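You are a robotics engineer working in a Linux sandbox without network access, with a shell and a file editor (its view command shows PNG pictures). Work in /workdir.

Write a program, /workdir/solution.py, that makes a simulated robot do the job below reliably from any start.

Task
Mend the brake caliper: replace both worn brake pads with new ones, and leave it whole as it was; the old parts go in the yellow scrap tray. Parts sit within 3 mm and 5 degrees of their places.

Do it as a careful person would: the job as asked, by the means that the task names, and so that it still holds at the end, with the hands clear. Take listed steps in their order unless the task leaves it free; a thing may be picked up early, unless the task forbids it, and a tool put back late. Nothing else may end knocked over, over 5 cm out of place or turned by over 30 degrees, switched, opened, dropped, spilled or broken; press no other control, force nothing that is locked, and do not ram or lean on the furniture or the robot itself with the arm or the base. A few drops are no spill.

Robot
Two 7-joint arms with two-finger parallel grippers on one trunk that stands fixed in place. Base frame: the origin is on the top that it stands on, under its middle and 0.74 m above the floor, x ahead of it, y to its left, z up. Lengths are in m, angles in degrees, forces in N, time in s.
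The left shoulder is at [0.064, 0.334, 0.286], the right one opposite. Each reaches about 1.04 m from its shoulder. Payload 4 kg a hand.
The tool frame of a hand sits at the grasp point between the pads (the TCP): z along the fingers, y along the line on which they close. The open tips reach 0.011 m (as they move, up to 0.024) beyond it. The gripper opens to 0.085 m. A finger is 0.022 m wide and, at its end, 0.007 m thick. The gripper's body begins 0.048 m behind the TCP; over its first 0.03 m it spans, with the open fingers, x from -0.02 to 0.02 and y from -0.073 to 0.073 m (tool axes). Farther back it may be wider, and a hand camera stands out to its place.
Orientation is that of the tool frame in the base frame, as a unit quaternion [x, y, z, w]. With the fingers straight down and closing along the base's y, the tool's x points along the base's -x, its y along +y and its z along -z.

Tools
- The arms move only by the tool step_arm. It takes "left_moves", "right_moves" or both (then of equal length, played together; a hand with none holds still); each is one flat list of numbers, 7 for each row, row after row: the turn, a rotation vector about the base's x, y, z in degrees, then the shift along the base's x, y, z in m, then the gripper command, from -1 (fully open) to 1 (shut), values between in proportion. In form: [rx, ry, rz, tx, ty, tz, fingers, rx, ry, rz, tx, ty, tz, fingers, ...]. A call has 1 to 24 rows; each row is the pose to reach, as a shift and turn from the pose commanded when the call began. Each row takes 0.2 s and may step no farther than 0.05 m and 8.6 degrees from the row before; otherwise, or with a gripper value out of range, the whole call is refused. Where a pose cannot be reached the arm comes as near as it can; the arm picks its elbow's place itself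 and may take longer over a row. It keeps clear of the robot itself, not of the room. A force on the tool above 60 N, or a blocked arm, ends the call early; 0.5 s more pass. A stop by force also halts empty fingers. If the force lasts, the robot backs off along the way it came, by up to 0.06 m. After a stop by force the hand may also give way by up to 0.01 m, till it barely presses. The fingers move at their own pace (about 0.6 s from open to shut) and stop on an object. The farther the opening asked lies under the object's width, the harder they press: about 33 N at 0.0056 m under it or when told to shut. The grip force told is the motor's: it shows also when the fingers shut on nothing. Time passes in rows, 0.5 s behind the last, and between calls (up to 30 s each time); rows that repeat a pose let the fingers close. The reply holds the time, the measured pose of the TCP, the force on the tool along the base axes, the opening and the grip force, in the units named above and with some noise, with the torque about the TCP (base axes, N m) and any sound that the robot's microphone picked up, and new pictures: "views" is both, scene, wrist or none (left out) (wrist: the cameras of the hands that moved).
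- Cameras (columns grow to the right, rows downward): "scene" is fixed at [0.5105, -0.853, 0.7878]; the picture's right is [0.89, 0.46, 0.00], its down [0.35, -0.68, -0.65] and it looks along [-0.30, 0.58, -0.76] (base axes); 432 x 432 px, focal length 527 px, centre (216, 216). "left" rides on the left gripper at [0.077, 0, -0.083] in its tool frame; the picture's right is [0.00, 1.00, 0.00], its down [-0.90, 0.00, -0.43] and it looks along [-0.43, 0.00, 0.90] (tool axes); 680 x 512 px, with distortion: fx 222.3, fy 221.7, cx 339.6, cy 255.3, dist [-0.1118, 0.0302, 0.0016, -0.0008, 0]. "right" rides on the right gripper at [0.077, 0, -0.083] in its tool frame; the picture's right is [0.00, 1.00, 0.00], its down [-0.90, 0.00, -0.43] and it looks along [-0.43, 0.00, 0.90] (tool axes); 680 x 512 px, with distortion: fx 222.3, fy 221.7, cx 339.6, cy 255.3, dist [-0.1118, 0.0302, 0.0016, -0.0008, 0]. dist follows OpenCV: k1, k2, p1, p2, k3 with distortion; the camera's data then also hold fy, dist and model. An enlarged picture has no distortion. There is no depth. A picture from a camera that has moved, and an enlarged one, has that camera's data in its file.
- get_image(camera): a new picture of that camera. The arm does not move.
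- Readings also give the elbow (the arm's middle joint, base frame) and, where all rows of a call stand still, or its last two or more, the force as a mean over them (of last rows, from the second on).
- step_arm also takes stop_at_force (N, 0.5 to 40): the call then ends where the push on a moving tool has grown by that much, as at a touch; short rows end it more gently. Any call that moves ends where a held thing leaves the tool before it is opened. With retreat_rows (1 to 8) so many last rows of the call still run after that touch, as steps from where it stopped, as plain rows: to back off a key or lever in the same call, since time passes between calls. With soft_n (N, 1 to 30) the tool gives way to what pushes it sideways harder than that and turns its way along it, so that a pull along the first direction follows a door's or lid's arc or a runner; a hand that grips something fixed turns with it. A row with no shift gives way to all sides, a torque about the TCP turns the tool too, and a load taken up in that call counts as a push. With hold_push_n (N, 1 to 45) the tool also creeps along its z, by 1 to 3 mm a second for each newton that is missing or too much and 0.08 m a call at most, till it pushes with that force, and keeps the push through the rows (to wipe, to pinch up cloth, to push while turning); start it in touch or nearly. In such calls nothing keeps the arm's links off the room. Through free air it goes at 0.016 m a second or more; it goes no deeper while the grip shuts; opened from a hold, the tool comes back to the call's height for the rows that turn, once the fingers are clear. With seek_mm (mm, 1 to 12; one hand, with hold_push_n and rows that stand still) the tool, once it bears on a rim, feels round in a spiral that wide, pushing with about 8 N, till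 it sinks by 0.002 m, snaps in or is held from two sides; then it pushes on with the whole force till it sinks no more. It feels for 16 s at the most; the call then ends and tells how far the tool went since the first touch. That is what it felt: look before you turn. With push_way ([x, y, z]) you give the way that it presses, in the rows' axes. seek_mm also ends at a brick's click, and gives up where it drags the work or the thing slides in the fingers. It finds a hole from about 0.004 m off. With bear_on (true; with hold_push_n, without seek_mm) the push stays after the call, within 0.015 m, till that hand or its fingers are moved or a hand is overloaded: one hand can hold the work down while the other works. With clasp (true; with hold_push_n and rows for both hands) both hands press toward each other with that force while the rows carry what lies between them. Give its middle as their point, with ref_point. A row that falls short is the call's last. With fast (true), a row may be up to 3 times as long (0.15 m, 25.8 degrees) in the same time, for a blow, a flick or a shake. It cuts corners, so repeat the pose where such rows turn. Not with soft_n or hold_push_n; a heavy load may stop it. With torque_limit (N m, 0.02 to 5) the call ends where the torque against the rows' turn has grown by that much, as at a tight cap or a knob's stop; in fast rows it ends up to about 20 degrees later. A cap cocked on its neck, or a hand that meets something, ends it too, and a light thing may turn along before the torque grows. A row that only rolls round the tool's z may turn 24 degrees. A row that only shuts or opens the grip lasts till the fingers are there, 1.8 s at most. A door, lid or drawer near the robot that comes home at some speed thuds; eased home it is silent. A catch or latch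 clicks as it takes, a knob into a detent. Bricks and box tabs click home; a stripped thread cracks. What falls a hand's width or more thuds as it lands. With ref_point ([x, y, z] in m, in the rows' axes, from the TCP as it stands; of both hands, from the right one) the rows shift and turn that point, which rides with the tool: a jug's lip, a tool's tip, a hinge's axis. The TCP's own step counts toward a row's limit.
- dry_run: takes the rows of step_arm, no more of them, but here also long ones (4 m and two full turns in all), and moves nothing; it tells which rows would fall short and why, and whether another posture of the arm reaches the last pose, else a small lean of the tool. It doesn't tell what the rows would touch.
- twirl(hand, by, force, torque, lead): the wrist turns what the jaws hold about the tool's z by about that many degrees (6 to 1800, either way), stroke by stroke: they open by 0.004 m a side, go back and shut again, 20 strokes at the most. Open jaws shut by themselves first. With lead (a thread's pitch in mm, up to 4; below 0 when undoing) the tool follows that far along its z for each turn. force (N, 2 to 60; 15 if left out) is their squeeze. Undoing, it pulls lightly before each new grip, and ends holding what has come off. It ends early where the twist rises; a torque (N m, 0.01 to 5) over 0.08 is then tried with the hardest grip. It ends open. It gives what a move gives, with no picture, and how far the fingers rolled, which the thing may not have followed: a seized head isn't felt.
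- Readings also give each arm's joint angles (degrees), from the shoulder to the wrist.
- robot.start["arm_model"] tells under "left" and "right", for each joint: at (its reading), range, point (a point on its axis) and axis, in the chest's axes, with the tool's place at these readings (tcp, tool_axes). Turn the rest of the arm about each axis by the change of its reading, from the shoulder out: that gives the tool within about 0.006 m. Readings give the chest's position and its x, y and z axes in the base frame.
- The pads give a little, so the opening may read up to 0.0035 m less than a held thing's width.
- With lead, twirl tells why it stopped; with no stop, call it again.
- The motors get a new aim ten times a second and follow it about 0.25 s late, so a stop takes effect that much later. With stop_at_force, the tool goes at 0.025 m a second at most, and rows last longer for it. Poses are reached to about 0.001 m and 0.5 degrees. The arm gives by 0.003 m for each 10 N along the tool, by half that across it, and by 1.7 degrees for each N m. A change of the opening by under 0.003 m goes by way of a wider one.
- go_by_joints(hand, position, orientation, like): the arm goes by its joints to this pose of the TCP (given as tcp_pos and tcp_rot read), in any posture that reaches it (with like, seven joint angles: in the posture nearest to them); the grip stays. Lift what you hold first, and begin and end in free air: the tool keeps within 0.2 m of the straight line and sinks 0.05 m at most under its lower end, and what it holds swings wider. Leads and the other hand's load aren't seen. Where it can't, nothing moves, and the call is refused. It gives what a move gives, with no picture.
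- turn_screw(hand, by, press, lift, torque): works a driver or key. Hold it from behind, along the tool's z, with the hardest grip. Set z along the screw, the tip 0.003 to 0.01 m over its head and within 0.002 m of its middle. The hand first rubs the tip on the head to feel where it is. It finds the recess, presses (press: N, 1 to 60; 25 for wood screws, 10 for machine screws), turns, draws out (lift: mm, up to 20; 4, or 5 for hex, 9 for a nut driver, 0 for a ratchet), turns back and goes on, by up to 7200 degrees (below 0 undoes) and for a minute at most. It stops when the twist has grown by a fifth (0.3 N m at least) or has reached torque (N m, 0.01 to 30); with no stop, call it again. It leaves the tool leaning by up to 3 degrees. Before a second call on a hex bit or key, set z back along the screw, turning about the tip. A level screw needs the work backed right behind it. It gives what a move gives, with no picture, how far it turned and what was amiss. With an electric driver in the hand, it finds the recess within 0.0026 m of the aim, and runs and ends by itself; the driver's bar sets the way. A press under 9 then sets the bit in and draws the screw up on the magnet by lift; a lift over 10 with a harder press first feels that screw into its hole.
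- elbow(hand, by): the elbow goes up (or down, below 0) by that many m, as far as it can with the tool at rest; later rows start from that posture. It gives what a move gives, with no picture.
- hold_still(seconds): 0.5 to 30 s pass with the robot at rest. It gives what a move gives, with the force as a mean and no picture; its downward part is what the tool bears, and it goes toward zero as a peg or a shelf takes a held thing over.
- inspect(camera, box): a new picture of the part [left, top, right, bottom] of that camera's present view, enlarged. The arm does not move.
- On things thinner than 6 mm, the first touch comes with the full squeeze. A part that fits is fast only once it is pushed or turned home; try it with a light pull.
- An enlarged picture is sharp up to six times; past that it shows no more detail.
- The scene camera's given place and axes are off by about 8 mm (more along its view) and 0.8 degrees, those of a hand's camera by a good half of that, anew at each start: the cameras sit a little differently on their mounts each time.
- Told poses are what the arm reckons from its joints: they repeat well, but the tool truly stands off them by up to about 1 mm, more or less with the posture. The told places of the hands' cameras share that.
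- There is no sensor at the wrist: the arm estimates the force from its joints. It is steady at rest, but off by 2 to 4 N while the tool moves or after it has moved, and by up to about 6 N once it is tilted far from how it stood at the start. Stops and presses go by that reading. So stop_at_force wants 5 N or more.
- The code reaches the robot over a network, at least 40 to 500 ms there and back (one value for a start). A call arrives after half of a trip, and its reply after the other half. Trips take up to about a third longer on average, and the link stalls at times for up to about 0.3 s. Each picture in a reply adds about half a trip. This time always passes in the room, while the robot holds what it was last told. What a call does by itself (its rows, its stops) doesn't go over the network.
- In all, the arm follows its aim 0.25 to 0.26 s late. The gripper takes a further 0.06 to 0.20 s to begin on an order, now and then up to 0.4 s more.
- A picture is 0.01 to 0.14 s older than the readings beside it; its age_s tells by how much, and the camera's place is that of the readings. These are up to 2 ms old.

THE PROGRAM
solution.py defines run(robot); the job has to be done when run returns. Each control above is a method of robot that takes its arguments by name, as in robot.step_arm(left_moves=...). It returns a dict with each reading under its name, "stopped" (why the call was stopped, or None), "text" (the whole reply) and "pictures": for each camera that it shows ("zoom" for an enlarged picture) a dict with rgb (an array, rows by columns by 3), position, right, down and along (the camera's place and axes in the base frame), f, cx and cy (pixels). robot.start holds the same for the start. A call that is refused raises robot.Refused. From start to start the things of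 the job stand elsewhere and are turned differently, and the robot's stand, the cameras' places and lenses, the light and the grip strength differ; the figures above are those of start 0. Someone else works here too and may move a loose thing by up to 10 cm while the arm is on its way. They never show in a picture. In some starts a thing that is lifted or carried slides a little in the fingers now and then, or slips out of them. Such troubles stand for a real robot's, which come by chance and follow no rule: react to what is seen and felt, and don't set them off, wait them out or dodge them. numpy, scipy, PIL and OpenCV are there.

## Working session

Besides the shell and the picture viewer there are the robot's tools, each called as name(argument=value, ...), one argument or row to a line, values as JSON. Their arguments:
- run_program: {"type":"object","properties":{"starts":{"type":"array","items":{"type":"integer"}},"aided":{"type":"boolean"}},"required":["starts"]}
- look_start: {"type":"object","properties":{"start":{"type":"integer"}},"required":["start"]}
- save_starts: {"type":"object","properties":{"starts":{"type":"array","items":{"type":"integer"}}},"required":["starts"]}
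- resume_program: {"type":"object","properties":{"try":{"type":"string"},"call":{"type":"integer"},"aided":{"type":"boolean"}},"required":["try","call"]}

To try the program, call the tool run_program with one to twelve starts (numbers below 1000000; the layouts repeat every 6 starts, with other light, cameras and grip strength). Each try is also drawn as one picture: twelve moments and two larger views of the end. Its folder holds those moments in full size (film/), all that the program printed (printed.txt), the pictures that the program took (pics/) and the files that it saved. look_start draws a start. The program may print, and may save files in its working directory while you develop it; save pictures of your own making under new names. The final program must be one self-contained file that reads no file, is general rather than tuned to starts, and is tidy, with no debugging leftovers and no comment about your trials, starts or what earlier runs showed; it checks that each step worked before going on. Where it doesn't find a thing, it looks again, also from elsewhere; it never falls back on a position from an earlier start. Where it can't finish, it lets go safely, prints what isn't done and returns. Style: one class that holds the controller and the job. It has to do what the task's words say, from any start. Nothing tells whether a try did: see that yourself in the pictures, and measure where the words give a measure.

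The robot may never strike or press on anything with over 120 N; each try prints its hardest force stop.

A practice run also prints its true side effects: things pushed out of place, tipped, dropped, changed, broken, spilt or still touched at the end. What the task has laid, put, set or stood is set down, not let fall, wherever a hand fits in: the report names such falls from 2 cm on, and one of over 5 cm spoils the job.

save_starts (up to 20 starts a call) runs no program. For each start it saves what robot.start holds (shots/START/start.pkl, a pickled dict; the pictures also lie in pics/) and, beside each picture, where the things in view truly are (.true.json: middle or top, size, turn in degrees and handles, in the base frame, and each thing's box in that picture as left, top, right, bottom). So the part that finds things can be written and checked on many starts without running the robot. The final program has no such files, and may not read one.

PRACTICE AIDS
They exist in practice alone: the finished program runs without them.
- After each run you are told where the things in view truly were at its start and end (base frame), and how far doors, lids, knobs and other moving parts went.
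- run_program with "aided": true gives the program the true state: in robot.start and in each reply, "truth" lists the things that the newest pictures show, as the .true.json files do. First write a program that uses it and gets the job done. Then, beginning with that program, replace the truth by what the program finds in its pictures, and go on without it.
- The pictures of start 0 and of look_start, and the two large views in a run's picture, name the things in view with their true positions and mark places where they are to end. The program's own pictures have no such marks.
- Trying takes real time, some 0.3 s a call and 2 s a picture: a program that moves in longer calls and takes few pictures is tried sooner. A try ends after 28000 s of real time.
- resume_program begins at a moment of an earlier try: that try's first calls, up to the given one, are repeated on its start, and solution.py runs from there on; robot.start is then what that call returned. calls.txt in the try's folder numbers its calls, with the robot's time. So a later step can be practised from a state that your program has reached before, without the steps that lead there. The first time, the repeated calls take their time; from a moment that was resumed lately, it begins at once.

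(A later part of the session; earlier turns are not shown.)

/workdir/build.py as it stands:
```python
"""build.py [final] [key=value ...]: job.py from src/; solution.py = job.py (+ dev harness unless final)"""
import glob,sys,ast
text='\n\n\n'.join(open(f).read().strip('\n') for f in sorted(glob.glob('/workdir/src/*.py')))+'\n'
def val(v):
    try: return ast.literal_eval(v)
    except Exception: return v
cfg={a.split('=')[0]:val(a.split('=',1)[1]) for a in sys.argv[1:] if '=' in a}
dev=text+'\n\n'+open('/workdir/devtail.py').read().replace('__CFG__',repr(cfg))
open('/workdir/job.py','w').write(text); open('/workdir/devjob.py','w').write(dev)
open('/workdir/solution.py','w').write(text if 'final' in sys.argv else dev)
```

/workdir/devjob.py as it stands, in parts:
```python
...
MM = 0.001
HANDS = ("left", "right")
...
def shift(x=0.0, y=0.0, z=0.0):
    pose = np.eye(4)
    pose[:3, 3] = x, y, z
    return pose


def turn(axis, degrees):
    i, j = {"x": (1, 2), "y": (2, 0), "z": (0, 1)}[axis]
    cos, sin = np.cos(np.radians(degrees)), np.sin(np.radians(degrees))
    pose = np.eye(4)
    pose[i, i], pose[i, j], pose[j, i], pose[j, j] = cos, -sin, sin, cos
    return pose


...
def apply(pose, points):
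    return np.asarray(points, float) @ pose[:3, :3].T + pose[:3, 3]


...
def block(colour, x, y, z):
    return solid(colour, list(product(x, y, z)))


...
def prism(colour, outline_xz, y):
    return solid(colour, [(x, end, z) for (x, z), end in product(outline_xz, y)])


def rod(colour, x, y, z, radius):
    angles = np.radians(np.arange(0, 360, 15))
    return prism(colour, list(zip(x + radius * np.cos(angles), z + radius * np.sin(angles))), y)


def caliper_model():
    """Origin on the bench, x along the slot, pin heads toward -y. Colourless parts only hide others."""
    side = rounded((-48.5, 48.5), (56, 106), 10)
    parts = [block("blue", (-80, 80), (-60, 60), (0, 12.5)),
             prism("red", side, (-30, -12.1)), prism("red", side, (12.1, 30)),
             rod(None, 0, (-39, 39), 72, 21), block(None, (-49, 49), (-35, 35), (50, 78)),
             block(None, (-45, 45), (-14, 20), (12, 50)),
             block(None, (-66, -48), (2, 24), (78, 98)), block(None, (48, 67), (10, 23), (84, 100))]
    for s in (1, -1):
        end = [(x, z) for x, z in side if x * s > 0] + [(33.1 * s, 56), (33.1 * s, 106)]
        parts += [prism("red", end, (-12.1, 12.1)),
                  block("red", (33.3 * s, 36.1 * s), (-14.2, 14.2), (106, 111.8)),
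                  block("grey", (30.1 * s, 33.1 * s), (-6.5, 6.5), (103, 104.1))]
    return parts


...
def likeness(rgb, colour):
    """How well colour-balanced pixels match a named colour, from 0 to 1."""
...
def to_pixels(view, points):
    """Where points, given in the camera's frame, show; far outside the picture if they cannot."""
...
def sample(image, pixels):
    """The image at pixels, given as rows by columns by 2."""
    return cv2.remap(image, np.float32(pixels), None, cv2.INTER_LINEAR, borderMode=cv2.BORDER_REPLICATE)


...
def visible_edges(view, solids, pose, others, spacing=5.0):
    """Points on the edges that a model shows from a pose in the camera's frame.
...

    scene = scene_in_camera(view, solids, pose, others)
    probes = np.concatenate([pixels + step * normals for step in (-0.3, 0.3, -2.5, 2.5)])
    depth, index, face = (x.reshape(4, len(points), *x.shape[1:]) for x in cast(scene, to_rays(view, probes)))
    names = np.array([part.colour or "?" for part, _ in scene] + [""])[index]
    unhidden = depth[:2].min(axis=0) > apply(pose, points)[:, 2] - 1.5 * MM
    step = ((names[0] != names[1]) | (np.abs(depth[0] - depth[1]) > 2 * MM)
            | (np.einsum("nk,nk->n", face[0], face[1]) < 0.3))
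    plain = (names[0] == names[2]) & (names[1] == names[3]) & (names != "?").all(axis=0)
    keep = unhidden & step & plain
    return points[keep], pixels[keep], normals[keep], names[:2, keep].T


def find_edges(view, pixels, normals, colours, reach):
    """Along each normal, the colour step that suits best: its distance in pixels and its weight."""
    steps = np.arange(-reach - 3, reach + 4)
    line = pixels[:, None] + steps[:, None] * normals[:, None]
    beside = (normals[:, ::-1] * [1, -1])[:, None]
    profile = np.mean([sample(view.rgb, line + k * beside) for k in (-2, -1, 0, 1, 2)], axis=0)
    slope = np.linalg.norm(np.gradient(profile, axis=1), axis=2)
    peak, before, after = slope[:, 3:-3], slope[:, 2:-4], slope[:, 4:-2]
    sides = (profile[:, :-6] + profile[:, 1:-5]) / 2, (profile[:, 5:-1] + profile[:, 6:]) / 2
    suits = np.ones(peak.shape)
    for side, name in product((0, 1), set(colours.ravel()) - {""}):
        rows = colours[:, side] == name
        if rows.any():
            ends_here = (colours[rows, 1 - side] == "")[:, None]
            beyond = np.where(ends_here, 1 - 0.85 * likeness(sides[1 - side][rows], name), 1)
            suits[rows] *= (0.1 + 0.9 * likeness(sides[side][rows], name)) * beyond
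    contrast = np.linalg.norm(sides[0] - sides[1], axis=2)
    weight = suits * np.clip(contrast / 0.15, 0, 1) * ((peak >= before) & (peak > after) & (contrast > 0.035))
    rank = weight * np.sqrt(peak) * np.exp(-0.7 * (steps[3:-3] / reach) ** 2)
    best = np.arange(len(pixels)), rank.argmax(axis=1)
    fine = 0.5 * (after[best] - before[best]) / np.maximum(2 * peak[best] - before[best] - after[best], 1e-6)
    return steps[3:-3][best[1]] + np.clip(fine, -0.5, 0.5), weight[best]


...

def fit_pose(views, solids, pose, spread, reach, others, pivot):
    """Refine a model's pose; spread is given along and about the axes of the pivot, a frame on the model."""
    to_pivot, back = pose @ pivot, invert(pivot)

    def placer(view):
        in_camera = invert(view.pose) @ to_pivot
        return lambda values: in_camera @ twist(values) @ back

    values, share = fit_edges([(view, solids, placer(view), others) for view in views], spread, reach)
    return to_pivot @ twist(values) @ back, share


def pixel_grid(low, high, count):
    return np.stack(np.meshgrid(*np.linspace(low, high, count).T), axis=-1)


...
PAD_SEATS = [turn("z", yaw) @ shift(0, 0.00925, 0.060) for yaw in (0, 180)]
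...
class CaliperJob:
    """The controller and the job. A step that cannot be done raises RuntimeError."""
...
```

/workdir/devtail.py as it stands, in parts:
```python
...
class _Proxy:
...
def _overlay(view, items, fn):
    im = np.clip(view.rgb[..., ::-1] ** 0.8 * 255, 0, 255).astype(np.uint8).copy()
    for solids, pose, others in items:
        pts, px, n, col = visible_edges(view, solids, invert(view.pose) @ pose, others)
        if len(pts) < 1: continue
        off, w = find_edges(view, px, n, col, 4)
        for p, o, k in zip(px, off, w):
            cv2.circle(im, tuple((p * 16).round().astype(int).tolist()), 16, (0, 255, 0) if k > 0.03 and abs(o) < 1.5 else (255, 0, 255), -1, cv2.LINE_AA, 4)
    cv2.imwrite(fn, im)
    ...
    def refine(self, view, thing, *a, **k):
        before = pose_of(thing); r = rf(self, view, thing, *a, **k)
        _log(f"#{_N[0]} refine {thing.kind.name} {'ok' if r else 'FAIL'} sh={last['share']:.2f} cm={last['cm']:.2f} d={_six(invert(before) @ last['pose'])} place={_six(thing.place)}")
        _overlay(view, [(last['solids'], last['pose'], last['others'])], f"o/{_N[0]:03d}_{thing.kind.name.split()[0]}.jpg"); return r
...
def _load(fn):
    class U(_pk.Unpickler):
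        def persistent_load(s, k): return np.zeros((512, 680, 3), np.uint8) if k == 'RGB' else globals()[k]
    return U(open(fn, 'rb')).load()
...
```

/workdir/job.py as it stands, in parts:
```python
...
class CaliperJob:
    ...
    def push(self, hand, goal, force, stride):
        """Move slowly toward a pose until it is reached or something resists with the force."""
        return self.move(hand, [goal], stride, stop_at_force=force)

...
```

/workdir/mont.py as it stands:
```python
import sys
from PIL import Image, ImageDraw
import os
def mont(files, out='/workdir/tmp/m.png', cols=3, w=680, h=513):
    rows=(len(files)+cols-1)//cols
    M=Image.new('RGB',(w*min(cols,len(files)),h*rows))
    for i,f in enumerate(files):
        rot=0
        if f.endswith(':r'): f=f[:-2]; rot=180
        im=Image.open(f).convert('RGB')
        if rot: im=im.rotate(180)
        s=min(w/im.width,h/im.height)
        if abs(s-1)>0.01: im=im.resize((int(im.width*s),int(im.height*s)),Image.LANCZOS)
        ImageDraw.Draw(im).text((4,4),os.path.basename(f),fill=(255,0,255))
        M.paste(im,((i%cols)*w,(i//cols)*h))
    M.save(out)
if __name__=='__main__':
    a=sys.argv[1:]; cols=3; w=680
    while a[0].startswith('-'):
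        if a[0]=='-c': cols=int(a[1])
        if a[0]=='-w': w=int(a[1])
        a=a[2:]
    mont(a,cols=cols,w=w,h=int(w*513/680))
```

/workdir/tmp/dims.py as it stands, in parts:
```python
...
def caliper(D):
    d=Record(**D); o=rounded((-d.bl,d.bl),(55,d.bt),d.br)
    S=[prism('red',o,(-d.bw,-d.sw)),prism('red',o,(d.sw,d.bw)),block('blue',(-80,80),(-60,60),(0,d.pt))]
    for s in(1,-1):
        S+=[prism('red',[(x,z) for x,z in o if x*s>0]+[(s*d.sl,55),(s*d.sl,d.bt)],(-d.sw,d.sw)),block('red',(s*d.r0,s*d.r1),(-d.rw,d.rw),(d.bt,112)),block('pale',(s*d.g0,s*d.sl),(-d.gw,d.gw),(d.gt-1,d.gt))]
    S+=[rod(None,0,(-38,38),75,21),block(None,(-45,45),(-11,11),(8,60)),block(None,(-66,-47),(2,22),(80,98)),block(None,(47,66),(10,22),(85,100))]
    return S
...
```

```bash
cd /workdir && cat > lg.py <<'E'
"""lg.py run [from] [to] [-v]: condensed log"""
import sys,re,glob
a=[x for x in sys.argv[1:] if not x.startswith('-')]; v='-v' in sys.argv
L=open(sorted(glob.glob(f'/workdir/runs/*{a[0]}/log.txt'))[-1]).read().splitlines()
lo=int(a[1]) if len(a)>1 else 0; hi=int(a[2]) if len(a)>2 else 10**6; n=0
for l in L:
    m=re.search(r'#(\d+)',l)
    if m: n=int(m[1])
    if not lo<=n<=hi or (' truth ' in l and '-t' not in sys.argv): continue
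    if ' step_' in l and not v and not re.search('stopped|heard|reach',l): continue
    if '-q' in sys.argv and (' ok sh' in l or re.match(r'\s*(route|track|grasp|lift|put_down|plan_stroke|insert|lay) ',l)): continue
    l=re.sub(r'stopped in row (\d+) \((\w+) hand\): the force on the tool changed.*?(\{|$)',r'TOUCH\1 \3',l)
    l=re.sub(r' +',' ',l).replace('[ ','[').replace(' ]',']').replace('. ',' ').replace('.]',']').replace('stop_at_force','saf')
    print(l.strip()[:230])
E
python3 lg.py 010_start9 0 135; python3 lg.py 010_start9 136 157 -v
```

```text
=== STEP 0 after call 0: find the caliper, the new pads and the scrap tray
locate caliper
spot left caliper
-> spot True cpu 6.7
found caliper [319.4 210.9 0.3 0.1 0 169.1] up [0.1 0 100]
-> locate cpu 6.7
locate pad board
spot left pad board
-> spot True cpu 3.5
found pad board [565.6 209 -0.3 -0.3 -0.4 -171.4] up [0.4 0.4 100]
-> locate cpu 3.5
locate scrap tray
spot left scrap tray
found scrap tray [62.4 165.7 1.5 0 0.2 -2.2] up [-0.3 0 100]
=== STEP 1 after call 22: take the cover off
route cover
-> left grip [-2.8 0 25.9 0 170 0] 0.036000000000000004 cost 0.0 z [-17.2 3.3 -98.5] to [340 340 0 0 0 150] z [-15 8.7 -98.5] cpu 0.1
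grasp left cover
track left cover
#25 refine caliper ok sh=1.00 cm=0.98 d=[-0.7 -0.8 0.2 0 0 -0] place=[320.3 211.6 0.5 0.1 0 169.1]
#25 refine cover ok sh=0.98 cm=0.98 d=[0.4 0.1 -0.3 -0.1 0 0.1] place=[0.4 0.1 105.7 -0.1 0 0.1]
track left cover
#27 refine caliper ok sh=0.95 cm=0.96 d=[-0.3 0.1 0.4 0.1 0 -0] place=[320.6 211.5 0.9 0.1 0.1 169.1]
#27 refine cover ok sh=0.99 cm=0.99 d=[0.2 0 -0.2 0.1 0.2 -0.1] place=[0.6 0.2 105.5 0 0.2 0]
lift left cover
#30 step_15 l t=46.0 p=[322.3 211.2 203] F=[0.7 -0.2 -2.4] gap=36.0 q=[38 12 19 115 -6 63 -4] saf=30 {'heard': 'pop'}
#31 refine cover ok sh=0.97 cm=0.99 d=[-0.1 0.2 0.1 -0.1 -0.4 0] place=[2.2 0 26.6 -0.2 -170.3 0.2]
route cover
-> left grip [-2.3 0 26.6 0.2 170.3 -0.2] 0.036000000000000004 cost 0.0 z [-17.3 2.9 -98.4] to [340 340 0 0 0 150] z [-14.5 8.7 -98.6] cpu 0.0
put_down left cover
#34 refine cover ok sh=0.96 cm=0.99 d=[0 0 -0.1 0.1 -0 -0.1] place=[2.2 0 26.7 -0.1 -170.3 0.3]
track left cover
#39 refine cover ok sh=0.84 cm=0.98 d=[0.6 0.4 0.3 0.2 1 -0.2] place=[340.5 339.9 0.9 -1.3 0.5 150]
=== STEP 2 after call 39: draw the first pin
plan_stroke pin
-> left [-0 -13 21.5 -127.3 127.3 0] z [0 0 -100] cost 0.6 0.039 cpu 0.1
grasp left pin
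track left pin
#43 refine caliper ok sh=0.88 cm=0.90 d=[-0.7 0.8 -0.3 -0.1 0.2 0.2] place=[321.1 210.6 0.6 -0.2 0.1 169.3]
#43 refine pin ok sh=0.80 cm=0.62 d=[-0.2 -0.4 -0 0.3 -0 -1.2] place=[-21.2 -30.4 98 0.3 -0 -1.2]
track left pin
#45 refine caliper ok sh=0.88 cm=0.83 d=[0 -0.3 -0.2 -0.1 0.1 -0.1] place=[321.1 210.9 0.4 -0.3 -0 169.2]
#45 refine pin ok sh=0.90 cm=0.61 d=[-0 0.3 0.1 -0.7 -0 -0.1] place=[-21.2 -30.1 98.1 -0.4 0 -1.4]
track left pin
#52 refine caliper ok sh=0.72 cm=0.99 d=[-0.1 1 0.2 0.2 -0.1 -0.1] place=[321.1 209.9 0.6 -0.2 0.3 169]
#52 refine pin ok sh=0.67 cm=0.77 d=[0.4 -0.4 -0.7 0.8 0 0.5] place=[-20.6 -69.1 97.3 0.8 0 0.5]
=== STEP 3 after call 52: draw the second pin
plan_stroke pin
-> left [-0 -13 21.5 -127.3 127.3 0] z [0 0 -100] cost 0.6 0.039 cpu 0.1
grasp left pin
track left pin
#55 refine caliper ok sh=0.90 cm=0.93 d=[-0.4 -0.3 -0.1 -0.1 -0.1 0.1] place=[321.5 210.1 0.5 -0.1 0.2 169.2]
#55 refine pin ok sh=0.84 cm=0.63 d=[-0.1 0.3 -0 0 -0 -0.4] place=[20.9 -29.7 98 0 -0 -0.4]
track left pin
#57 refine caliper ok sh=0.86 cm=0.99 d=[0.6 -0.2 0 -0 -0.1 0.1] place=[321 210.4 0.6 0.1 0.2 169.2]
#57 refine pin ok sh=1.00 cm=0.65 d=[-0.1 1.1 0 -0.3 -0 -0.3] place=[20.9 -28.6 98 -0.3 0 -0.6]
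track left pin
#65 refine caliper ok sh=0.77 cm=0.98 d=[-0.2 0.7 0.2 0.2 0.1 -0.1] place=[321.1 209.7 0.7 -0.1 0.5 169.1]
#65 refine pin ok sh=0.66 cm=0.78 d=[-0.2 -1.1 -1.7 2.1 -0 -0.3] place=[20.8 -70.3 96.3 2.1 -0 -0.3]
plan_stroke pin
-> left [-0 -9 18.5 -127.3 -127.3 -0] z [0 0 -100] cost 0.0 0.039 cpu 0.1
grasp left pin
track left pin
#69 refine caliper ok sh=0.88 cm=0.94 d=[-0.3 -1.9 -0.5 -0.3 0 0] place=[321.7 211.5 0.2 -0.2 0.2 169.1]
#69 refine pin ok sh=0.85 cm=0.67 d=[-0 0.5 -1.4 1.6 -0 -0] place=[20.8 -69.7 95 3.7 -0 -0.3]
track left pin
#71 refine caliper ok sh=0.80 cm=0.84 d=[0.5 -0.1 -0.2 -0.2 0 -0.2] place=[321.3 211.7 -0 -0.2 -0.1 168.9]
#71 refine pin ok sh=0.98 cm=0.86 d=[0 -1 -1.2 1.5 -0 0] place=[20.8 -70.6 93.7 5.2 -0 -0.3]
track left pin
#78 refine caliper ok sh=0.85 cm=0.87 d=[-0.3 -0.3 0 -0.1 0 0.1] place=[321.6 211.9 0 -0.3 -0.2 169.1]
#78 refine pin ok sh=0.72 cm=0.68 d=[-0.7 1.4 -1.9 2.3 -0 -0.9] place=[20.3 -67.9 96.1 2.3 -0 -0.9]
=== STEP 4 after call 78: lay the first worn pad in the scrap tray
route worn pad
-> left grip [-0 -7.7 71.5 -113.4 -113.4 -25.1] 0.022 cost 0.3 z [-7.7 -41.3 -90.7] to scrap tray [-12.8 62.2 5.7 -20.5 76.4 -132.3] z [-27.1 50.8 -81.8] cpu 0.7
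grasp left worn pad
track left worn pad
#82 refine caliper ok sh=0.88 cm=0.99 d=[0.1 -0.5 -0.1 0.1 0.1 0.2] place=[321.6 212.4 -0.1 -0.4 -0 169.3]
#82 refine worn pad ok sh=0.79 cm=0.69 d=[-0 -0.5 0.6 -0.7 -0.1 -0.3] place=[-0 8.7 60.6 -0.7 -0.1 -0.3]
track left worn pad
#84 refine caliper ok sh=0.92 cm=0.98 d=[0 0.3 0.1 0 -0 -0.1] place=[321.5 212.1 0 -0.3 0 169.2]
#84 refine worn pad ok sh=0.87 cm=0.91 d=[-0 -0.3 -1.2 -1.4 0 -0.2] place=[-0 8.5 59.4 -2.1 -0.1 -0.5]
lift left worn pad
#88 refine worn pad ok sh=0.79 cm=0.94 d=[0.6 0.6 -0.1 1.7 -0.4 0.4] place=[-22.6 0.1 67.8 115.1 113.9 23.2]
route worn pad
-> left grip [0.2 -5.8 71.3 -115.1 -113.9 -23.2] 0.022 cost 0.3 z [-7.5 -37.8 -92.3] to scrap tray [-12.8 62.2 5.7 -20.5 76.4 -132.3] z [-28.2 53.2 -79.8] cpu 0.0
put_down left worn pad
#91 refine worn pad FAIL sh=0.91 cm=0.24 d=[-0 -0.2 -0.1 -0.2 0 -0.1] place=[-22.6 0.1 67.8 115.1 113.9 23.2]
#91 refine scrap tray ok sh=0.53 cm=1.00 d=[1.7 -0.6 -2.1 -0.1 0 -0.2] place=[64.1 165 -0.6 -0.1 0.2 -2.4]
track left worn pad
#96 refine worn pad FAIL sh=0.28 cm=0.44 d=[0 2.4 -0.3 -1.8 -0 -0.2] place=[-12.8 62.4 5.8 -20.6 76.7 -131.9]
locate worn pad
spot left worn pad
found worn pad [53.4 229.6 6 -27.2 111.8 -112.4] up [0.2 -100 0.5]
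-> track False cpu 3.0
-> put_down cpu 3.7
=== STEP 5 after call 98: lay the second worn pad in the scrap tray
route worn pad
-> left grip [-0 -7.7 71.5 -113.4 -113.4 -25.1] 0.022 cost 0.3 z [8.3 41.5 -90.6] to scrap tray [-25.7 -40 5.7 -46.7 46.7 -80.9] z [-57.6 2.3 -81.7] cpu 0.6
grasp left worn pad
track left worn pad
#102 refine caliper ok sh=0.88 cm=0.99 d=[0 1.9 -0.2 0 -0.1 -0.1] place=[321.1 210.2 -0.2 -0.2 0 169.1]
#102 refine worn pad ok sh=0.97 cm=0.91 d=[-0 -0.1 -0.9 -0.2 0 0] place=[0 -9.2 59.1 0 0.4 -180]
track left worn pad
#104 refine caliper ok sh=0.89 cm=0.96 d=[0.1 0.5 0.2 -0.1 -0 -0.1] place=[320.9 209.7 0 -0.2 -0.1 169.1]
#104 refine worn pad ok sh=0.97 cm=0.98 d=[-0 -0 -0.1 -0.5 0.1 0] place=[0.1 -9.1 58.9 0.1 1.2 -180]
lift left worn pad
#108 refine worn pad ok sh=0.97 cm=0.96 d=[0.5 0.7 0.2 0.5 -0.4 0.2] place=[-22.7 0.2 68 113.8 113.3 24.2]
route worn pad
-> left grip [0.4 -7.5 71.3 -113.8 -113.3 -24.2] 0.022 cost 0.3 z [7.6 40.2 -91.2] to scrap tray [-25.7 -40 5.7 -46.7 46.7 -80.9] z [-58.3 3 -81.2] cpu 0.0
put_down left worn pad
#111 refine worn pad ok sh=0.92 cm=0.30 d=[0.1 -0.2 0 -0.4 -0 0.1] place=[-22.9 0.3 67.9 113.6 113 24.6]
#111 refine scrap tray ok sh=0.44 cm=0.87 d=[0 0.4 0.2 -0 -0 0.2] place=[64.1 165.4 -0.5 -0.1 0.2 -2.2]
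track left worn pad
#116 refine worn pad FAIL sh=0.52 cm=0.11 d=[0.3 1 -0.2 -1.7 -0 0.2] place=[-25.8 -40.2 5.4 -46.7 46.9 -81.1]
locate worn pad
spot left worn pad
found worn pad [35.7 125.6 5.9 -68.4 70.1 -70.7] up [0.3 -100 0.6]
-> track False cpu 2.6
-> put_down cpu 3.4
=== STEP 6 after call 118: set the first new pad in
route new pad
-> left grip [-0 -0 71.3 -127.3 -127.3 -0] 0.022 cost 0.0 z [-0.3 -0.5 -100] to caliper [0 9.2 60 0 0 0] z [0.2 0.1 -100] cpu 0.0
grasp left new pad
track left new pad
#123 refine pad board ok sh=0.93 cm=0.98 d=[-1.7 -0.9 0.5 0 0 0.2] place=[567.2 210.1 0.2 -0.3 -0.4 -171.3]
#123 refine new pad ok sh=0.98 cm=0.85 d=[-0.1 0.8 -0.4 1.1 0.3 -0.1] place=[-0.1 -49.4 8.6 1.1 0.3 -0.1]
track left new pad
#125 refine pad board ok sh=0.95 cm=0.99 d=[-0.2 -0.2 0.1 -0 0 0.1] place=[567.4 210.3 0.3 -0.3 -0.4 -171.2]
#125 refine new pad ok sh=0.80 cm=0.81 d=[-0.2 2.5 0.2 3.1 0.3 -0.2] place=[-0.3 -46.9 8.8 4.1 0.7 -0.3]
lift left new pad
#129 refine new pad ok sh=0.81 cm=0.90 d=[1 -3.2 0.2 -4.2 -0.6 0.3] place=[-3.2 0.3 71.1 125.2 124.6 4]
route new pad
-> left grip [0.3 -2.1 71.2 -125.2 -124.6 -4] 0.022 cost 0.0 z [1.8 -7.4 -99.7] to caliper [0 9.2 60 0 0 0] z [-0.3 -7.3 -99.7] cpu 0.0
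put_down left new pad
#132 refine new pad ok sh=0.94 cm=0.98 d=[0 -0 -0.1 0.1 0.1 -0.2] place=[-3.2 0.4 71.3 125.1 124.9 4]
#132 refine caliper ok sh=0.82 cm=0.99 d=[0 -3.2 -0.8 0 -0 0.2] place=[321.5 212.9 -0.7 -0.1 -0.1 169.3]
#134 refine new pad ok sh=0.92 cm=0.97 d=[-0 0.2 -0 0.3 0.1 0.1] place=[-3 0.3 71.3 125.4 125 3.7]
#134 refine caliper ok sh=0.75 cm=0.91 d=[-0.2 -2.2 0 0 0 -0] place=[322.1 215 -0.7 -0.2 -0 169.3]
#136 refine new pad ok sh=0.92 cm=0.97 d=[0 0.1 -0.1 0.2 0 -0.1] place=[-2.9 0.3 71.4 125.4 125.2 3.5]
#136 refine caliper ok sh=0.76 cm=0.90 d=[0.2 0.2 0.1 0 0 0] place=[321.8 214.8 -0.6 -0.2 -0 169.3]
#137 step_4 l t=203.9 p=[320 207.9 185] F=[-0.5 -0.8 -2.7] gap=22.0 q=[33 6 13 126 -6 47 84]
#138 refine new pad ok sh=0.97 cm=0.98 d=[0 -0.3 0.1 -0.5 -0.1 -0] place=[-3.2 0.4 71.3 125.1 124.9 4]
#138 refine caliper ok sh=0.64 cm=0.91 d=[-0.3 1.2 0.2 0 0.1 0.3] place=[321.9 213.6 -0.5 -0.3 0 169.6]
#139 step_4 l t=206.3 p=[320 206.3 184.9] F=[1.5 0.3 -2.3] gap=22.0 q=[32 6 13 126 -8 47 86]
#140 refine new pad ok sh=0.91 cm=0.98 d=[-0.1 0.2 -0 0.3 0.1 0] place=[-3 0.3 71.3 125.3 125.1 3.7]
#140 refine caliper ok sh=0.74 cm=0.91 d=[0.3 -1.2 -0.2 0 -0.1 -0.5] place=[321.9 214.8 -0.7 -0.2 0 169.1]
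#141 step_13 l t=210.4 p=[320.1 207.2 172.9] F=[0.7 -0.6 -1.9] gap=22.0 q=[32 8 12 127 -8 44 87] saf=7
#142 step_20 l t=215.2 p=[319.7 206.3 137.9] F=[0.0 -3.3 -2.9] gap=22.0 q=[34 12 15 131 -12 37 91] saf=10 TOUCH20 {'stopped in row 20 (left hand)': "the force on the tool changed by as much as was asked; the commanded pose now lie
#143 step_1 l t=216.2 p=[319.8 207.5 138.4] F=[-1.3 -1.6 -1.3] gap=31.2 q=[34 12 15 131 -11 37 90]
#144 step_4 l t=217.6 p=[320.1 210 173.5] F=[1.0 0.9 -1.0] gap=31.2 q=[35 7 15 128 -7 44 87]
track left new pad
#145 refine caliper ok sh=0.77 cm=0.88 d=[-0.1 2.5 0.7 0.1 -0.1 0.1] place=[321.5 212.4 0 -0.1 0.2 169.3]
#145 refine new pad ok sh=0.60 cm=0.65 d=[-0.1 0 -1.5 -0.3 -0 0.1] place=[-0.2 10.9 65.8 -0 0.1 0.1]
-> put_down cpu 4.6
route new pad
-> left grip [-0 -0 71.3 -127.3 -127.3 -0] 0.022 cost 0.0 z [0.3 -0.3 -100] to caliper [0 9.2 60 0 0 0] z [0.1 -0.2 -100] cpu 0.0
grasp left new pad
#146 step_1 l t=219.6 p=[319.1 201.7 211.7] F=[0.3 -0.6 -1.3] gap=31.2 q=[39 4 14 122 -2 54 77]
#147 step_1 l t=220.4 p=[319 202.3 172.5] F=[0.6 -1.7 -2.0] gap=31.2 q=[38 8 13 126 -2 46 77]
#148 step_1 l t=221.2 p=[318.7 202.4 172.9] F=[0.6 -0.8 -3.8] gap=31.2 q=[38 8 14 126 -2 45 77]
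track left new pad
#149 refine caliper ok sh=0.66 cm=0.86 d=[0.1 -1.6 0.1 0 0 -0.2] place=[321.6 214 0.1 -0.1 0.2 169.1]
#149 refine new pad ok sh=0.47 cm=0.60 d=[0 -0 -0.1 -0.1 0 0] place=[-0.2 10.9 65.6 -0.1 0.2 0.1]
#150 step_4 l t=223.6 p=[319.3 203.4 156.2] F=[1.1 -0.9 -0.5] gap=31.2 q=[40 11 17 128 -5 42 81]
track left new pad
#151 refine caliper ok sh=0.68 cm=0.87 d=[-0.2 0.1 -0.1 0 -0 0] place=[321.8 213.9 -0 -0.1 0.2 169.2]
#151 refine new pad FAIL sh=0.38 cm=0.62 d=[-0 -0 -0.5 -0.1 0.1 0] place=[-0.2 10.9 65.6 -0.1 0.2 0.1]
locate new pad
spot left new pad
-> spot False cpu 0.0
#153 step_13 l t=228.0 p=[359.9 249.9 470.4] F=[0.0 -0.3 -1.2] gap=31.2 q=[40 0 26 77 0 104 -15]
spot left new pad
-> spot False cpu 2.3
spot right new pad
-> spot False cpu 1.1
spot right new pad
-> spot False cpu 1.1
```

```bash
cd /workdir && python3 mont.py -c 3 -w 680 runs/010_start9/o/{052_caliper,104_caliper,125_new,132_caliper,136_caliper,151_new}.jpg
```

```text
(no output)
```

View /workdir/tmp/m.png

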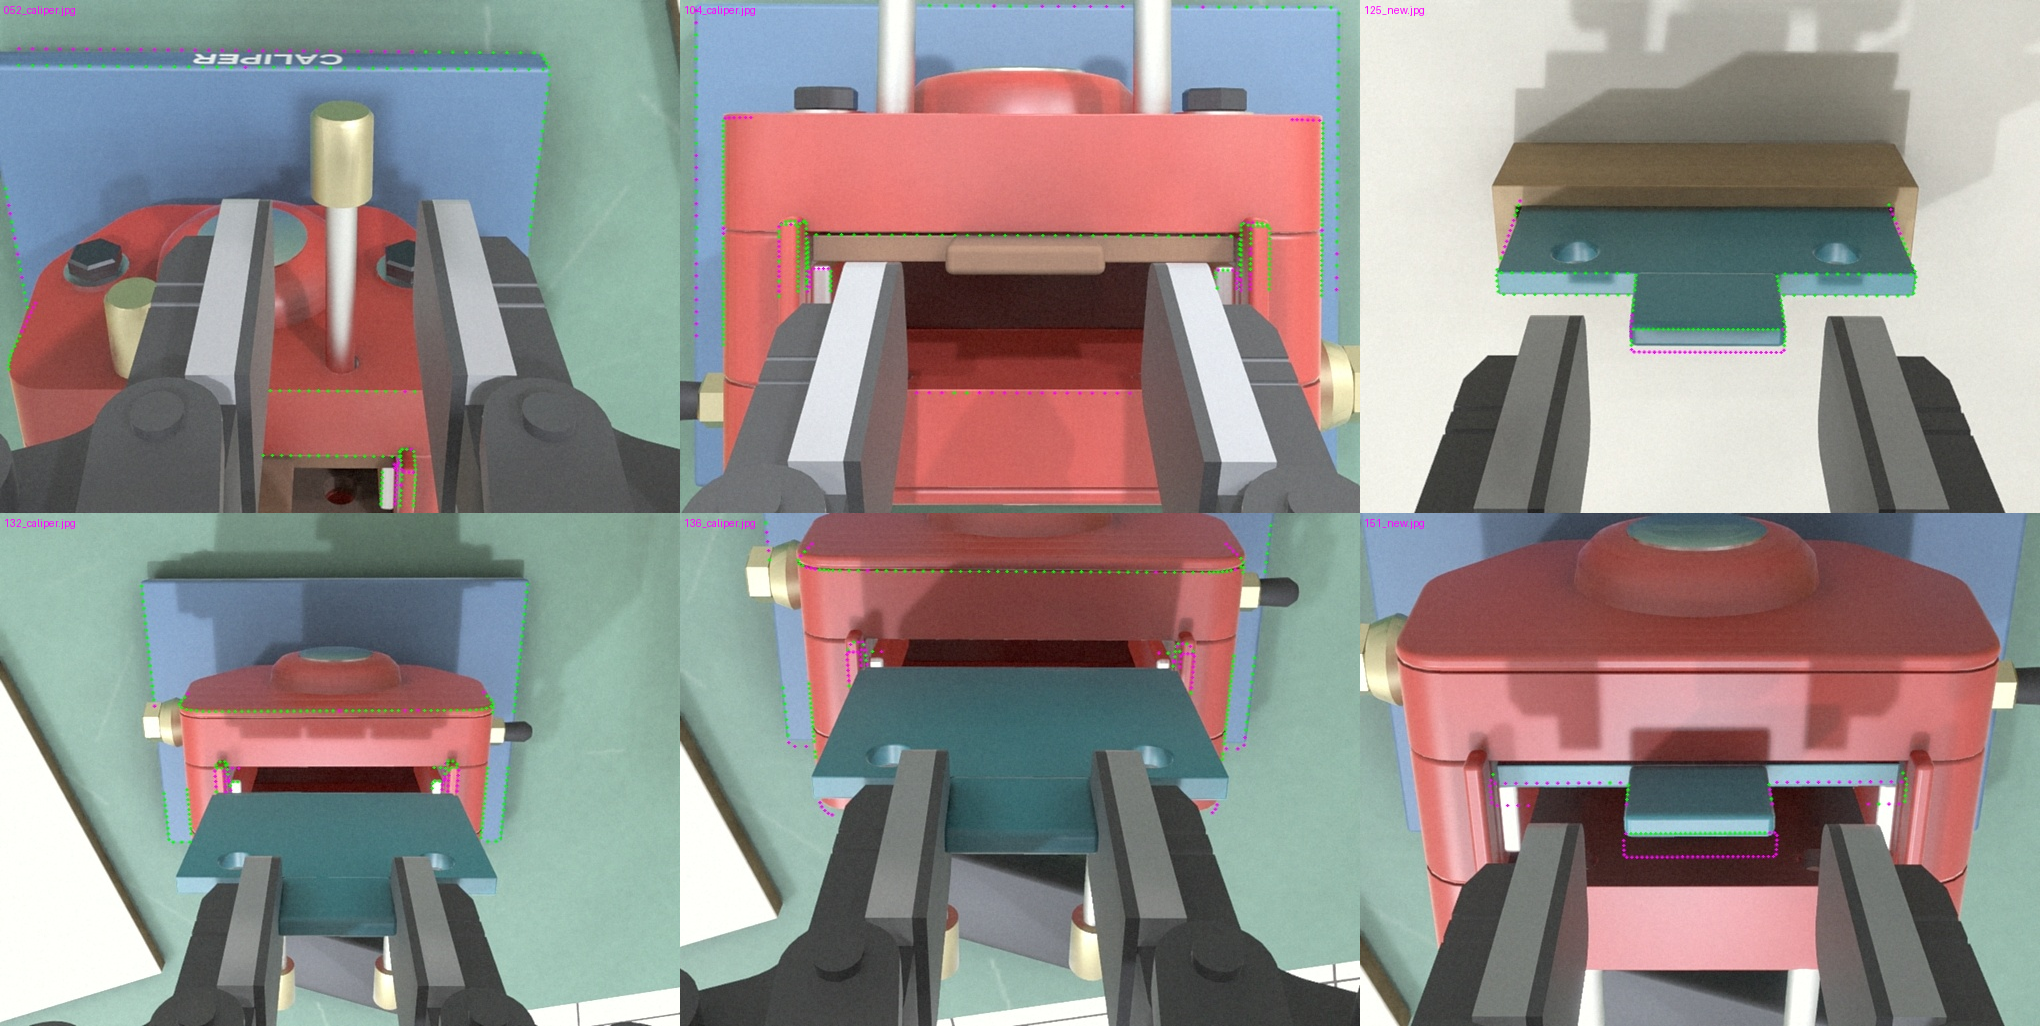

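```bash
cd /workdir && python3 mont.py -c 3 -w 600 runs/010_start9/pics/{091,116,104}_zoom.png; python3 - <<'E'
import cv2,numpy as np
for n,pts in (('091',[(340,200),(340,260),(200,150)]),('116',[(340,150),(340,250)]),('104',[(345,260),(345,170)])):
    im=cv2.imread(f'/workdir/runs/010_start9/pics/{n}_zoom.png')[...,::-1]
    for x,y in pts:
        c=np.float32(im[y-3:y+4,x-3:x+4].mean((0,1))/255); print(n,x,y,c.round(2),cv2.cvtColor(c[None,None],cv2.COLOR_RGB2HSV)[0,0].round(2))
E
```

```text
Traceback (most recent call last):
  File "/workdir/mont.py", line 23, in <module>
    mont(a,cols=cols,w=w,h=int(w*513/680))
    ~~~~^^^^^^^^^^^^^^^^^^^^^^^^^^^^^^^^^^
  File "/workdir/mont.py", line 10, in mont
    im=Image.open(f).convert('RGB')
       ~~~~~~~~~~^^^
FileNotFoundError: [Errno 2] No such file or directory: 'runs/010_start9/pics/091_zoom.png'
[ WARN:0@0.008] global loadsave.cpp:275 findDecoder imread_('/workdir/runs/010_start9/pics/091_zoom.png'): can't open/read file: check file path/integrity
Traceback (most recent call last):
  File "<stdin>", line 3, in <module>
TypeError: 'NoneType' object is not subscriptable
```

View /workdir/tmp/m.png

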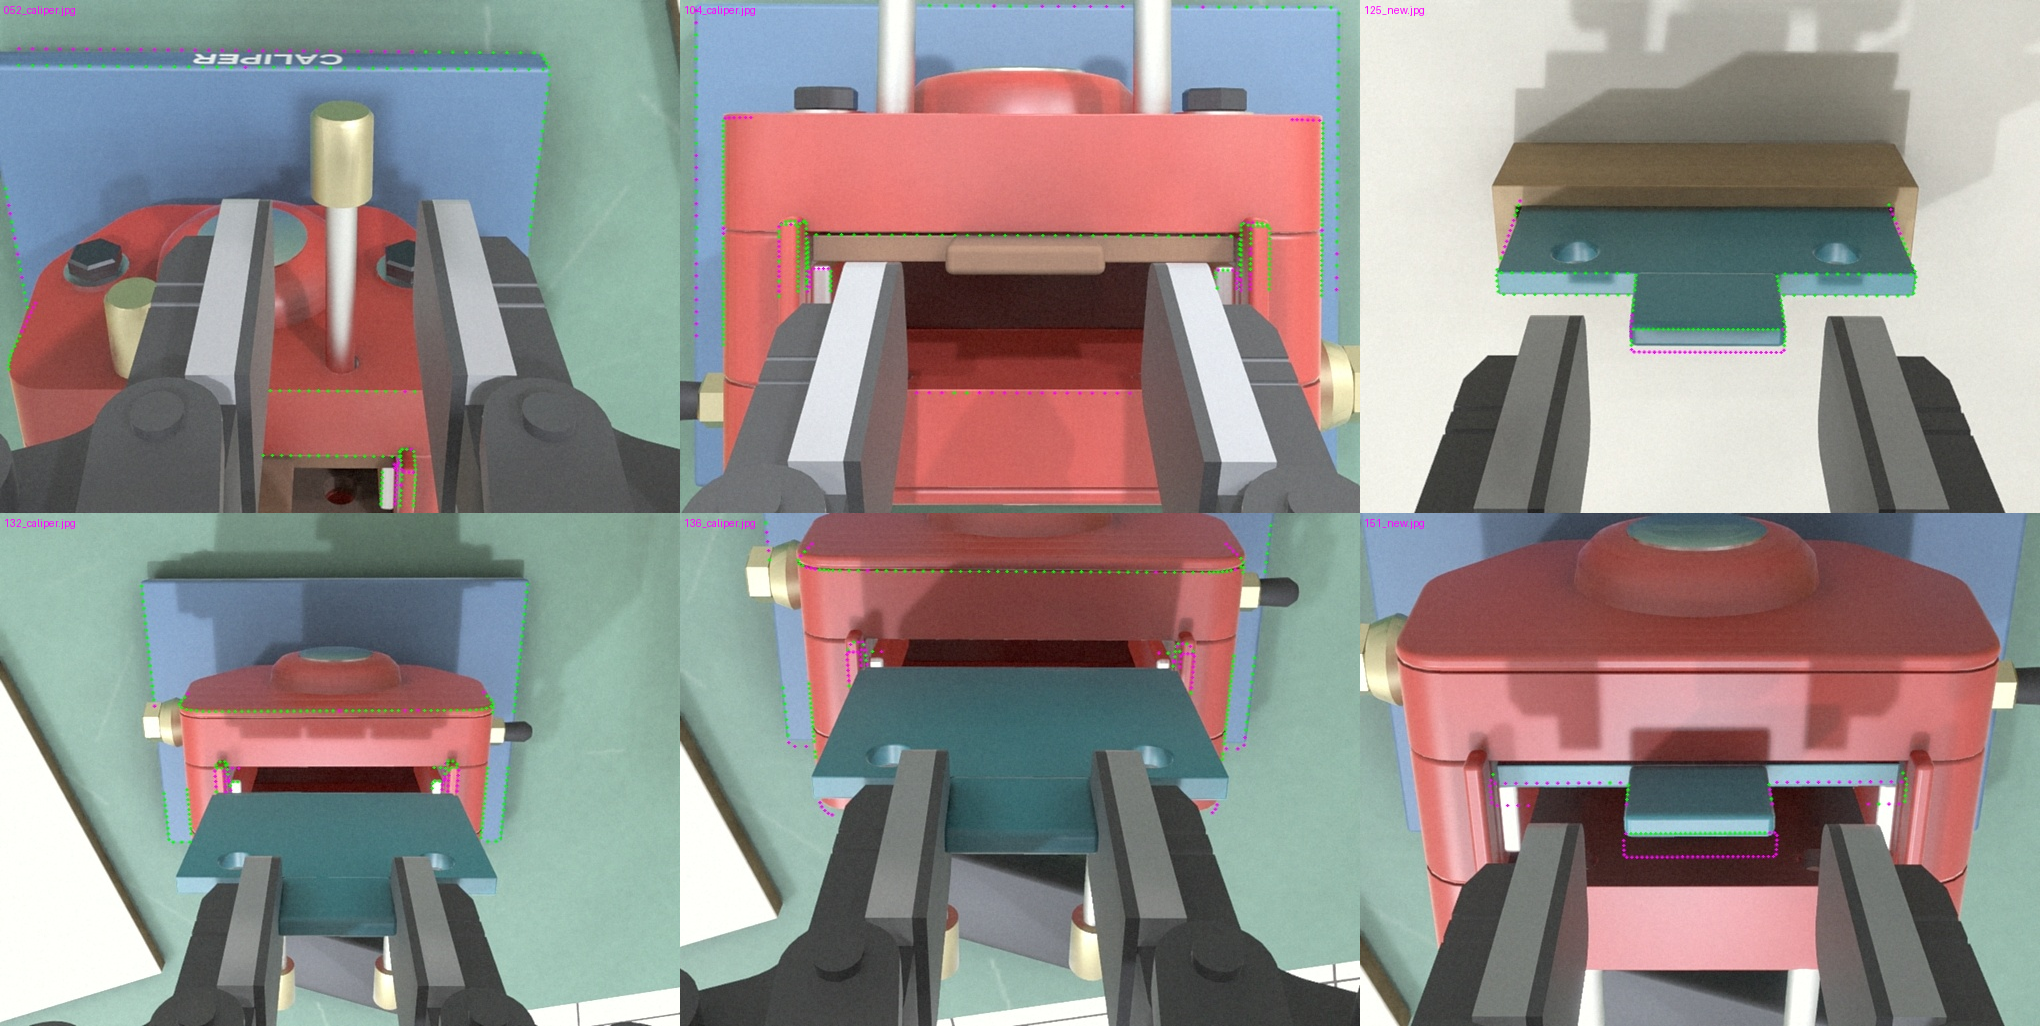

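```bash
cd /workdir && python3 - <<'E'
s=open('src/20_vision.py').read()
a=s.index('def find_edges('); b=s.index('def fit_pose(')
s=s[:a]+'''def colour_steps(view, pixels, normals, colours, reach):
    """At each pixel along each normal: where exactly a colour step lies there, and how well it suits."""
    steps = np.arange(-reach - 3, reach + 4)
    line = pixels[:, None] + steps[:, None] * normals[:, None]
    beside = (normals[:, ::-1] * [1, -1])[:, None]
    profile = np.mean([sample(view.rgb, line + k * beside) for k in (-2, -1, 0, 1, 2)], axis=0)
    slope = np.linalg.norm(np.gradient(profile, axis=1), axis=2)
    peak, before, after = slope[:, 3:-3], slope[:, 2:-4], slope[:, 4:-2]
    sides = (profile[:, :-6] + profile[:, 1:-5]) / 2, (profile[:, 5:-1] + profile[:, 6:]) / 2
    suits = np.ones(peak.shape) * np.where(colours[:, :1] == colours[:, 1:], 0.5, 1)
    for side, name in product((0, 1), set(colours.ravel()) - {""}):
        rows = colours[:, side] == name
        if rows.any():
            ends_here = (colours[rows, 1 - side] == "")[:, None]
            beyond = np.where(ends_here, 1 - 0.75 * likeness(sides[1 - side][rows], name), 1)
            suits[rows] *= (0.15 + 0.85 * likeness(sides[side][rows], name)) * beyond
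    contrast = np.linalg.norm(sides[0] - sides[1], axis=2)
    strength = np.tanh(contrast / 0.12) * np.tanh(peak / 0.03) * ((peak >= before) & (peak > after) & (contrast > 0.035))
    fine = np.clip(0.5 * (after - before) / np.maximum(2 * peak - before - after, 1e-6), -0.5, 0.5)
    return steps[3:-3] + fine, suits * strength


def find_edges(view, pixels, normals, colours, reach, slack):
    """Along each normal, the distance to its edge in pixels, and a weight.

    The whole outline is first shifted, within reach, to where it meets the most colour steps. Each
    point then takes the best step within about slack of there.
    """
    offsets, weights = colour_steps(view, pixels, normals, colours, reach)
    near = ndimage.gaussian_filter1d(ndimage.maximum_filter1d(weights, 2 * int(slack) + 1), slack / 2)
    points = np.arange(len(pixels))
    shifts = pixel_grid((-reach, -reach), (reach, reach), 41).reshape(-1, 2)
    shifts = shifts[np.linalg.norm(shifts, axis=1) < reach]
    votes = near[points, np.rint(shifts @ normals.T).astype(int) + reach].mean(axis=1)
    agreed = shifts[(votes * (1 - 0.2 * np.linalg.norm(shifts, axis=1) / reach)).argmax()]
    best = points, (weights * np.exp(-((offsets - (normals @ agreed)[:, None]) / (2.5 * slack)) ** 2)).argmax(axis=1)
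    return offsets[best], weights[best]


def fit_edges(sights, spread, reach):
    """The parameters that lay models' edges on the pictures' edges, and the share that then agree.

    A sight is (view, solids, place, others), where place turns the parameters into the model's pose
    in that camera's frame. Spread is how far each parameter is expected to lie from zero (0 keeps it
    there), and reach how far from the model an edge is first looked for.
    """
    spread = np.array(spread, float)
    free = np.eye(len(spread))[spread > 0] * spread
    scaled, share = np.zeros(len(free)), 0.0
    for narrowing, tolerance in ((1, 0.15), (1, 0.1), (0.7, 0.05), (0.3, 0.03), (0, 0), (0, 0)):
        matches, agreeing = [], []
        for view, solids, place, others in sights:
            pose = place(scaled @ free)
            points, pixels, normals, colours = visible_edges(view, solids, pose, others)
            if len(points) > 5:
                scale = view.focal[0] / np.median(apply(pose, points)[:, 2])
                span, slack = int(np.clip(narrowing * reach * scale, 4, 60)), max(tolerance * reach * scale, 1.0)
                offsets, weights = find_edges(view, pixels, normals, colours, span, slack)
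                slack = max(slack, np.percentile(np.abs(offsets) * (weights > 0.1), 75) * narrowing)
                matches.append((view, place, points, pixels + offsets[:, None] * normals, normals, weights, slack))
                agreeing += list((weights > 0.02) & (np.abs(offsets) < max(1.5, 0.45 * MM * scale)))
        if len(agreeing) < 20:
            return scaled @ free, 0.0

        def misses(values):
            parts = [1.5 * values]
            for view, place, points, targets, normals, weights, slack in matches:
                miss = ((to_pixels(view, apply(place(values @ free), points)) - targets) * normals).sum(axis=1)
                parts.append(np.sign(miss) * np.sqrt(weights * np.log1p((miss / slack) ** 2)))
            return np.concatenate(parts)

        share = float(np.mean(agreeing))
        scaled = least_squares(misses, scaled, max_nfev=12).x
    return scaled @ free, share


'''+s[b:]
s=s.replace('''    plain = (names[0] == names[2]) & (names[1] == names[3]) & (names != "?").all(axis=0)
''','''    names[(names == "?") & (depth > depth.min(axis=0) + 4 * MM)] = ""
    plain = (names[0] == names[2]) & (names[1] == names[3]) & (names != "?").all(axis=0)
''')
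open('src/20_vision.py','w').write(s)
s=open('src/10_models.py').read()
s=s.replace('''             rod(None, 0, (-39, 39), 72, 21), block(None, (-49, 49), (-35, 35), (50, 78)),
             block(None, (-45, 45), (-14, 20), (12, 50)),
''','''             block("red", (-33.1, 33.1), (-12.1, 12.1), (56, 60)), block(None, (-45, 45), (-14, 20), (12, 56)),
''').replace('''        parts += [prism("red", end, (-12.1, 12.1)),
''','''        parts += [prism("red", end, (-12.1, 12.1)),
                  rod(None, 0, (30 * s, 39 * s), 72, 21), block(None, (-49, 49), (13 * s, 35 * s), (50, 78)),
''')
open('src/10_models.py','w').write(s)
for f in ('devtail.py',):
    s=open(f).read().replace("find_edges(view, px, n, col, 4)","find_edges(view, px, n, col, 4, 1)"); open(f,'w').write(s)
E
cat > off.py <<'E'
"""offline access to saved views: j,hand,view,d = load('010_start9',132)"""
import sys,glob,time,os; sys.path.insert(0,'/workdir')
import devjob
from devjob import *
from devjob import _load,_six as six,_overlay as overlay
from mont import mont
def folder(run): return sorted(glob.glob(f'/workdir/runs/*{run}'))[-1]
def calls(run): return sorted(int(os.path.basename(f)[:-4]) for f in glob.glob(folder(run)+'/v/*.pkl'))
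def load(run,n):
    d=_load(f'{folder(run)}/v/{n:03d}.pkl'); j=CaliperJob.__new__(CaliperJob); vars(j).update(d['state'])
    h=j.hands[HANDS.index(d['side'])]
    return j,h,j.view(h,d['pic']),d
def show(items,cols=3,w=600):
    F=[]
    for run,n in items:
        F.append(f'/workdir/tmp/{run}_{n}.png'); cv2.imwrite(F[-1],load(run,n)[3]['pic']['rgb'][...,::-1])
    mont(F,cols=cols,w=w,h=int(w*.754))
E
python3 build.py "truth=['pin','brake pad','cover']"; python3 - <<'E'
from off import *
r='010_start9'
for n in (43,52,65,69,82,84,102,104,132,134,136,140,145,149,151):
    j,h,v,d=load(r,n); out=[]
    for dy in (0,.004,-.004):
        j.caliper.place=shift(.321,.2112+dy)@turn('z',169.1)
        for p,s in zip(j.new_pads+j.worn_pads,PAD_SEATS*2):
            if p.base is j.caliper: p.place=s
        t=time.time(); ok=j.refine(v,j.caliper); out.append(six(j.caliper.place@shift(z=.106))[[0,1,2,5]])
    print(n,ok,*out,round(time.time()-t,2))
j,h,v,d=load(r,125); j.refine(v,j.new_pads[0]); print(six(j.new_pads[0].place))
show([(r,91),(r,116),(r,78)],w=500)
E
```

```text
43 True [320.7 210.5 106.4 169.3] [320.7 210.6 106.5 169.3] [320.8 210.6 106.4 169.3] 0.44
52 True [320.9 210.6 106.9 169. ] [320.9 210.6 106.9 169. ] [320.9 210.6 106.9 169. ] 0.37
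65 True [321.1 210.6 107.  169.2] [321.1 210.6 107.  169.1] [321.2 210.6 107.  169.2] 0.4
69 True [321.6 211.7 105.9 169.2] [321.6 211.6 106.  169.2] [321.6 211.7 105.9 169.2] 0.36
82 True [321.1 212.4 105.8 169.2] [321.1 212.4 105.7 169.2] [321.1 212.4 105.8 169.2] 0.49
84 True [321.1 212.1 106.1 169.2] [321.1 212.1 106.  169.2] [321.1 212.1 106.  169.2] 0.49
102 True [320.9 210.4 105.8 169.1] [320.9 210.5 105.8 169.1] [320.9 210.5 105.8 169.1] 0.48
104 True [320.9 210.3 106.1 169.1] [320.9 210.3 106.1 169.1] [320.9 210.3 106.1 169.1] 0.49
132 True [321.4 212.6 105.2 169.3] [321.4 212.6 105.1 169.3] [319.9 204.8 105.1 169.3] 0.41
134 True [321.4 212.3 105.5 169.2] [321.4 212.3 105.5 169.2] [321.4 212.3 105.5 169.2] 0.4
136 True [321.1 212.  105.6 169.2] [321.1 212.  105.6 169.2] [321.1 212.  105.6 169.2] 0.41
140 True [321.2 212.2 105.6 169.2] [321.2 212.2 105.5 169.2] [321.2 212.2 105.6 169.2] 0.41
145 True [321.3 212.1 106.  169.2] [321.2 212.1 105.9 169.2] [321.2 212.1 106.  169.2] 0.55
149 True [321.1 212.1 106.  169.1] [321.1 212.1 106.  169.1] [321.1 212.  106.1 169.2] 0.54
151 True [321.4 212.6 105.7 169.4] [321.4 212.6 105.7 169.3] [321.3 212.  105.9 169.2] 0.52
[ -0.2 -50.4   8.9  -0.2   0.3   0. ]
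```

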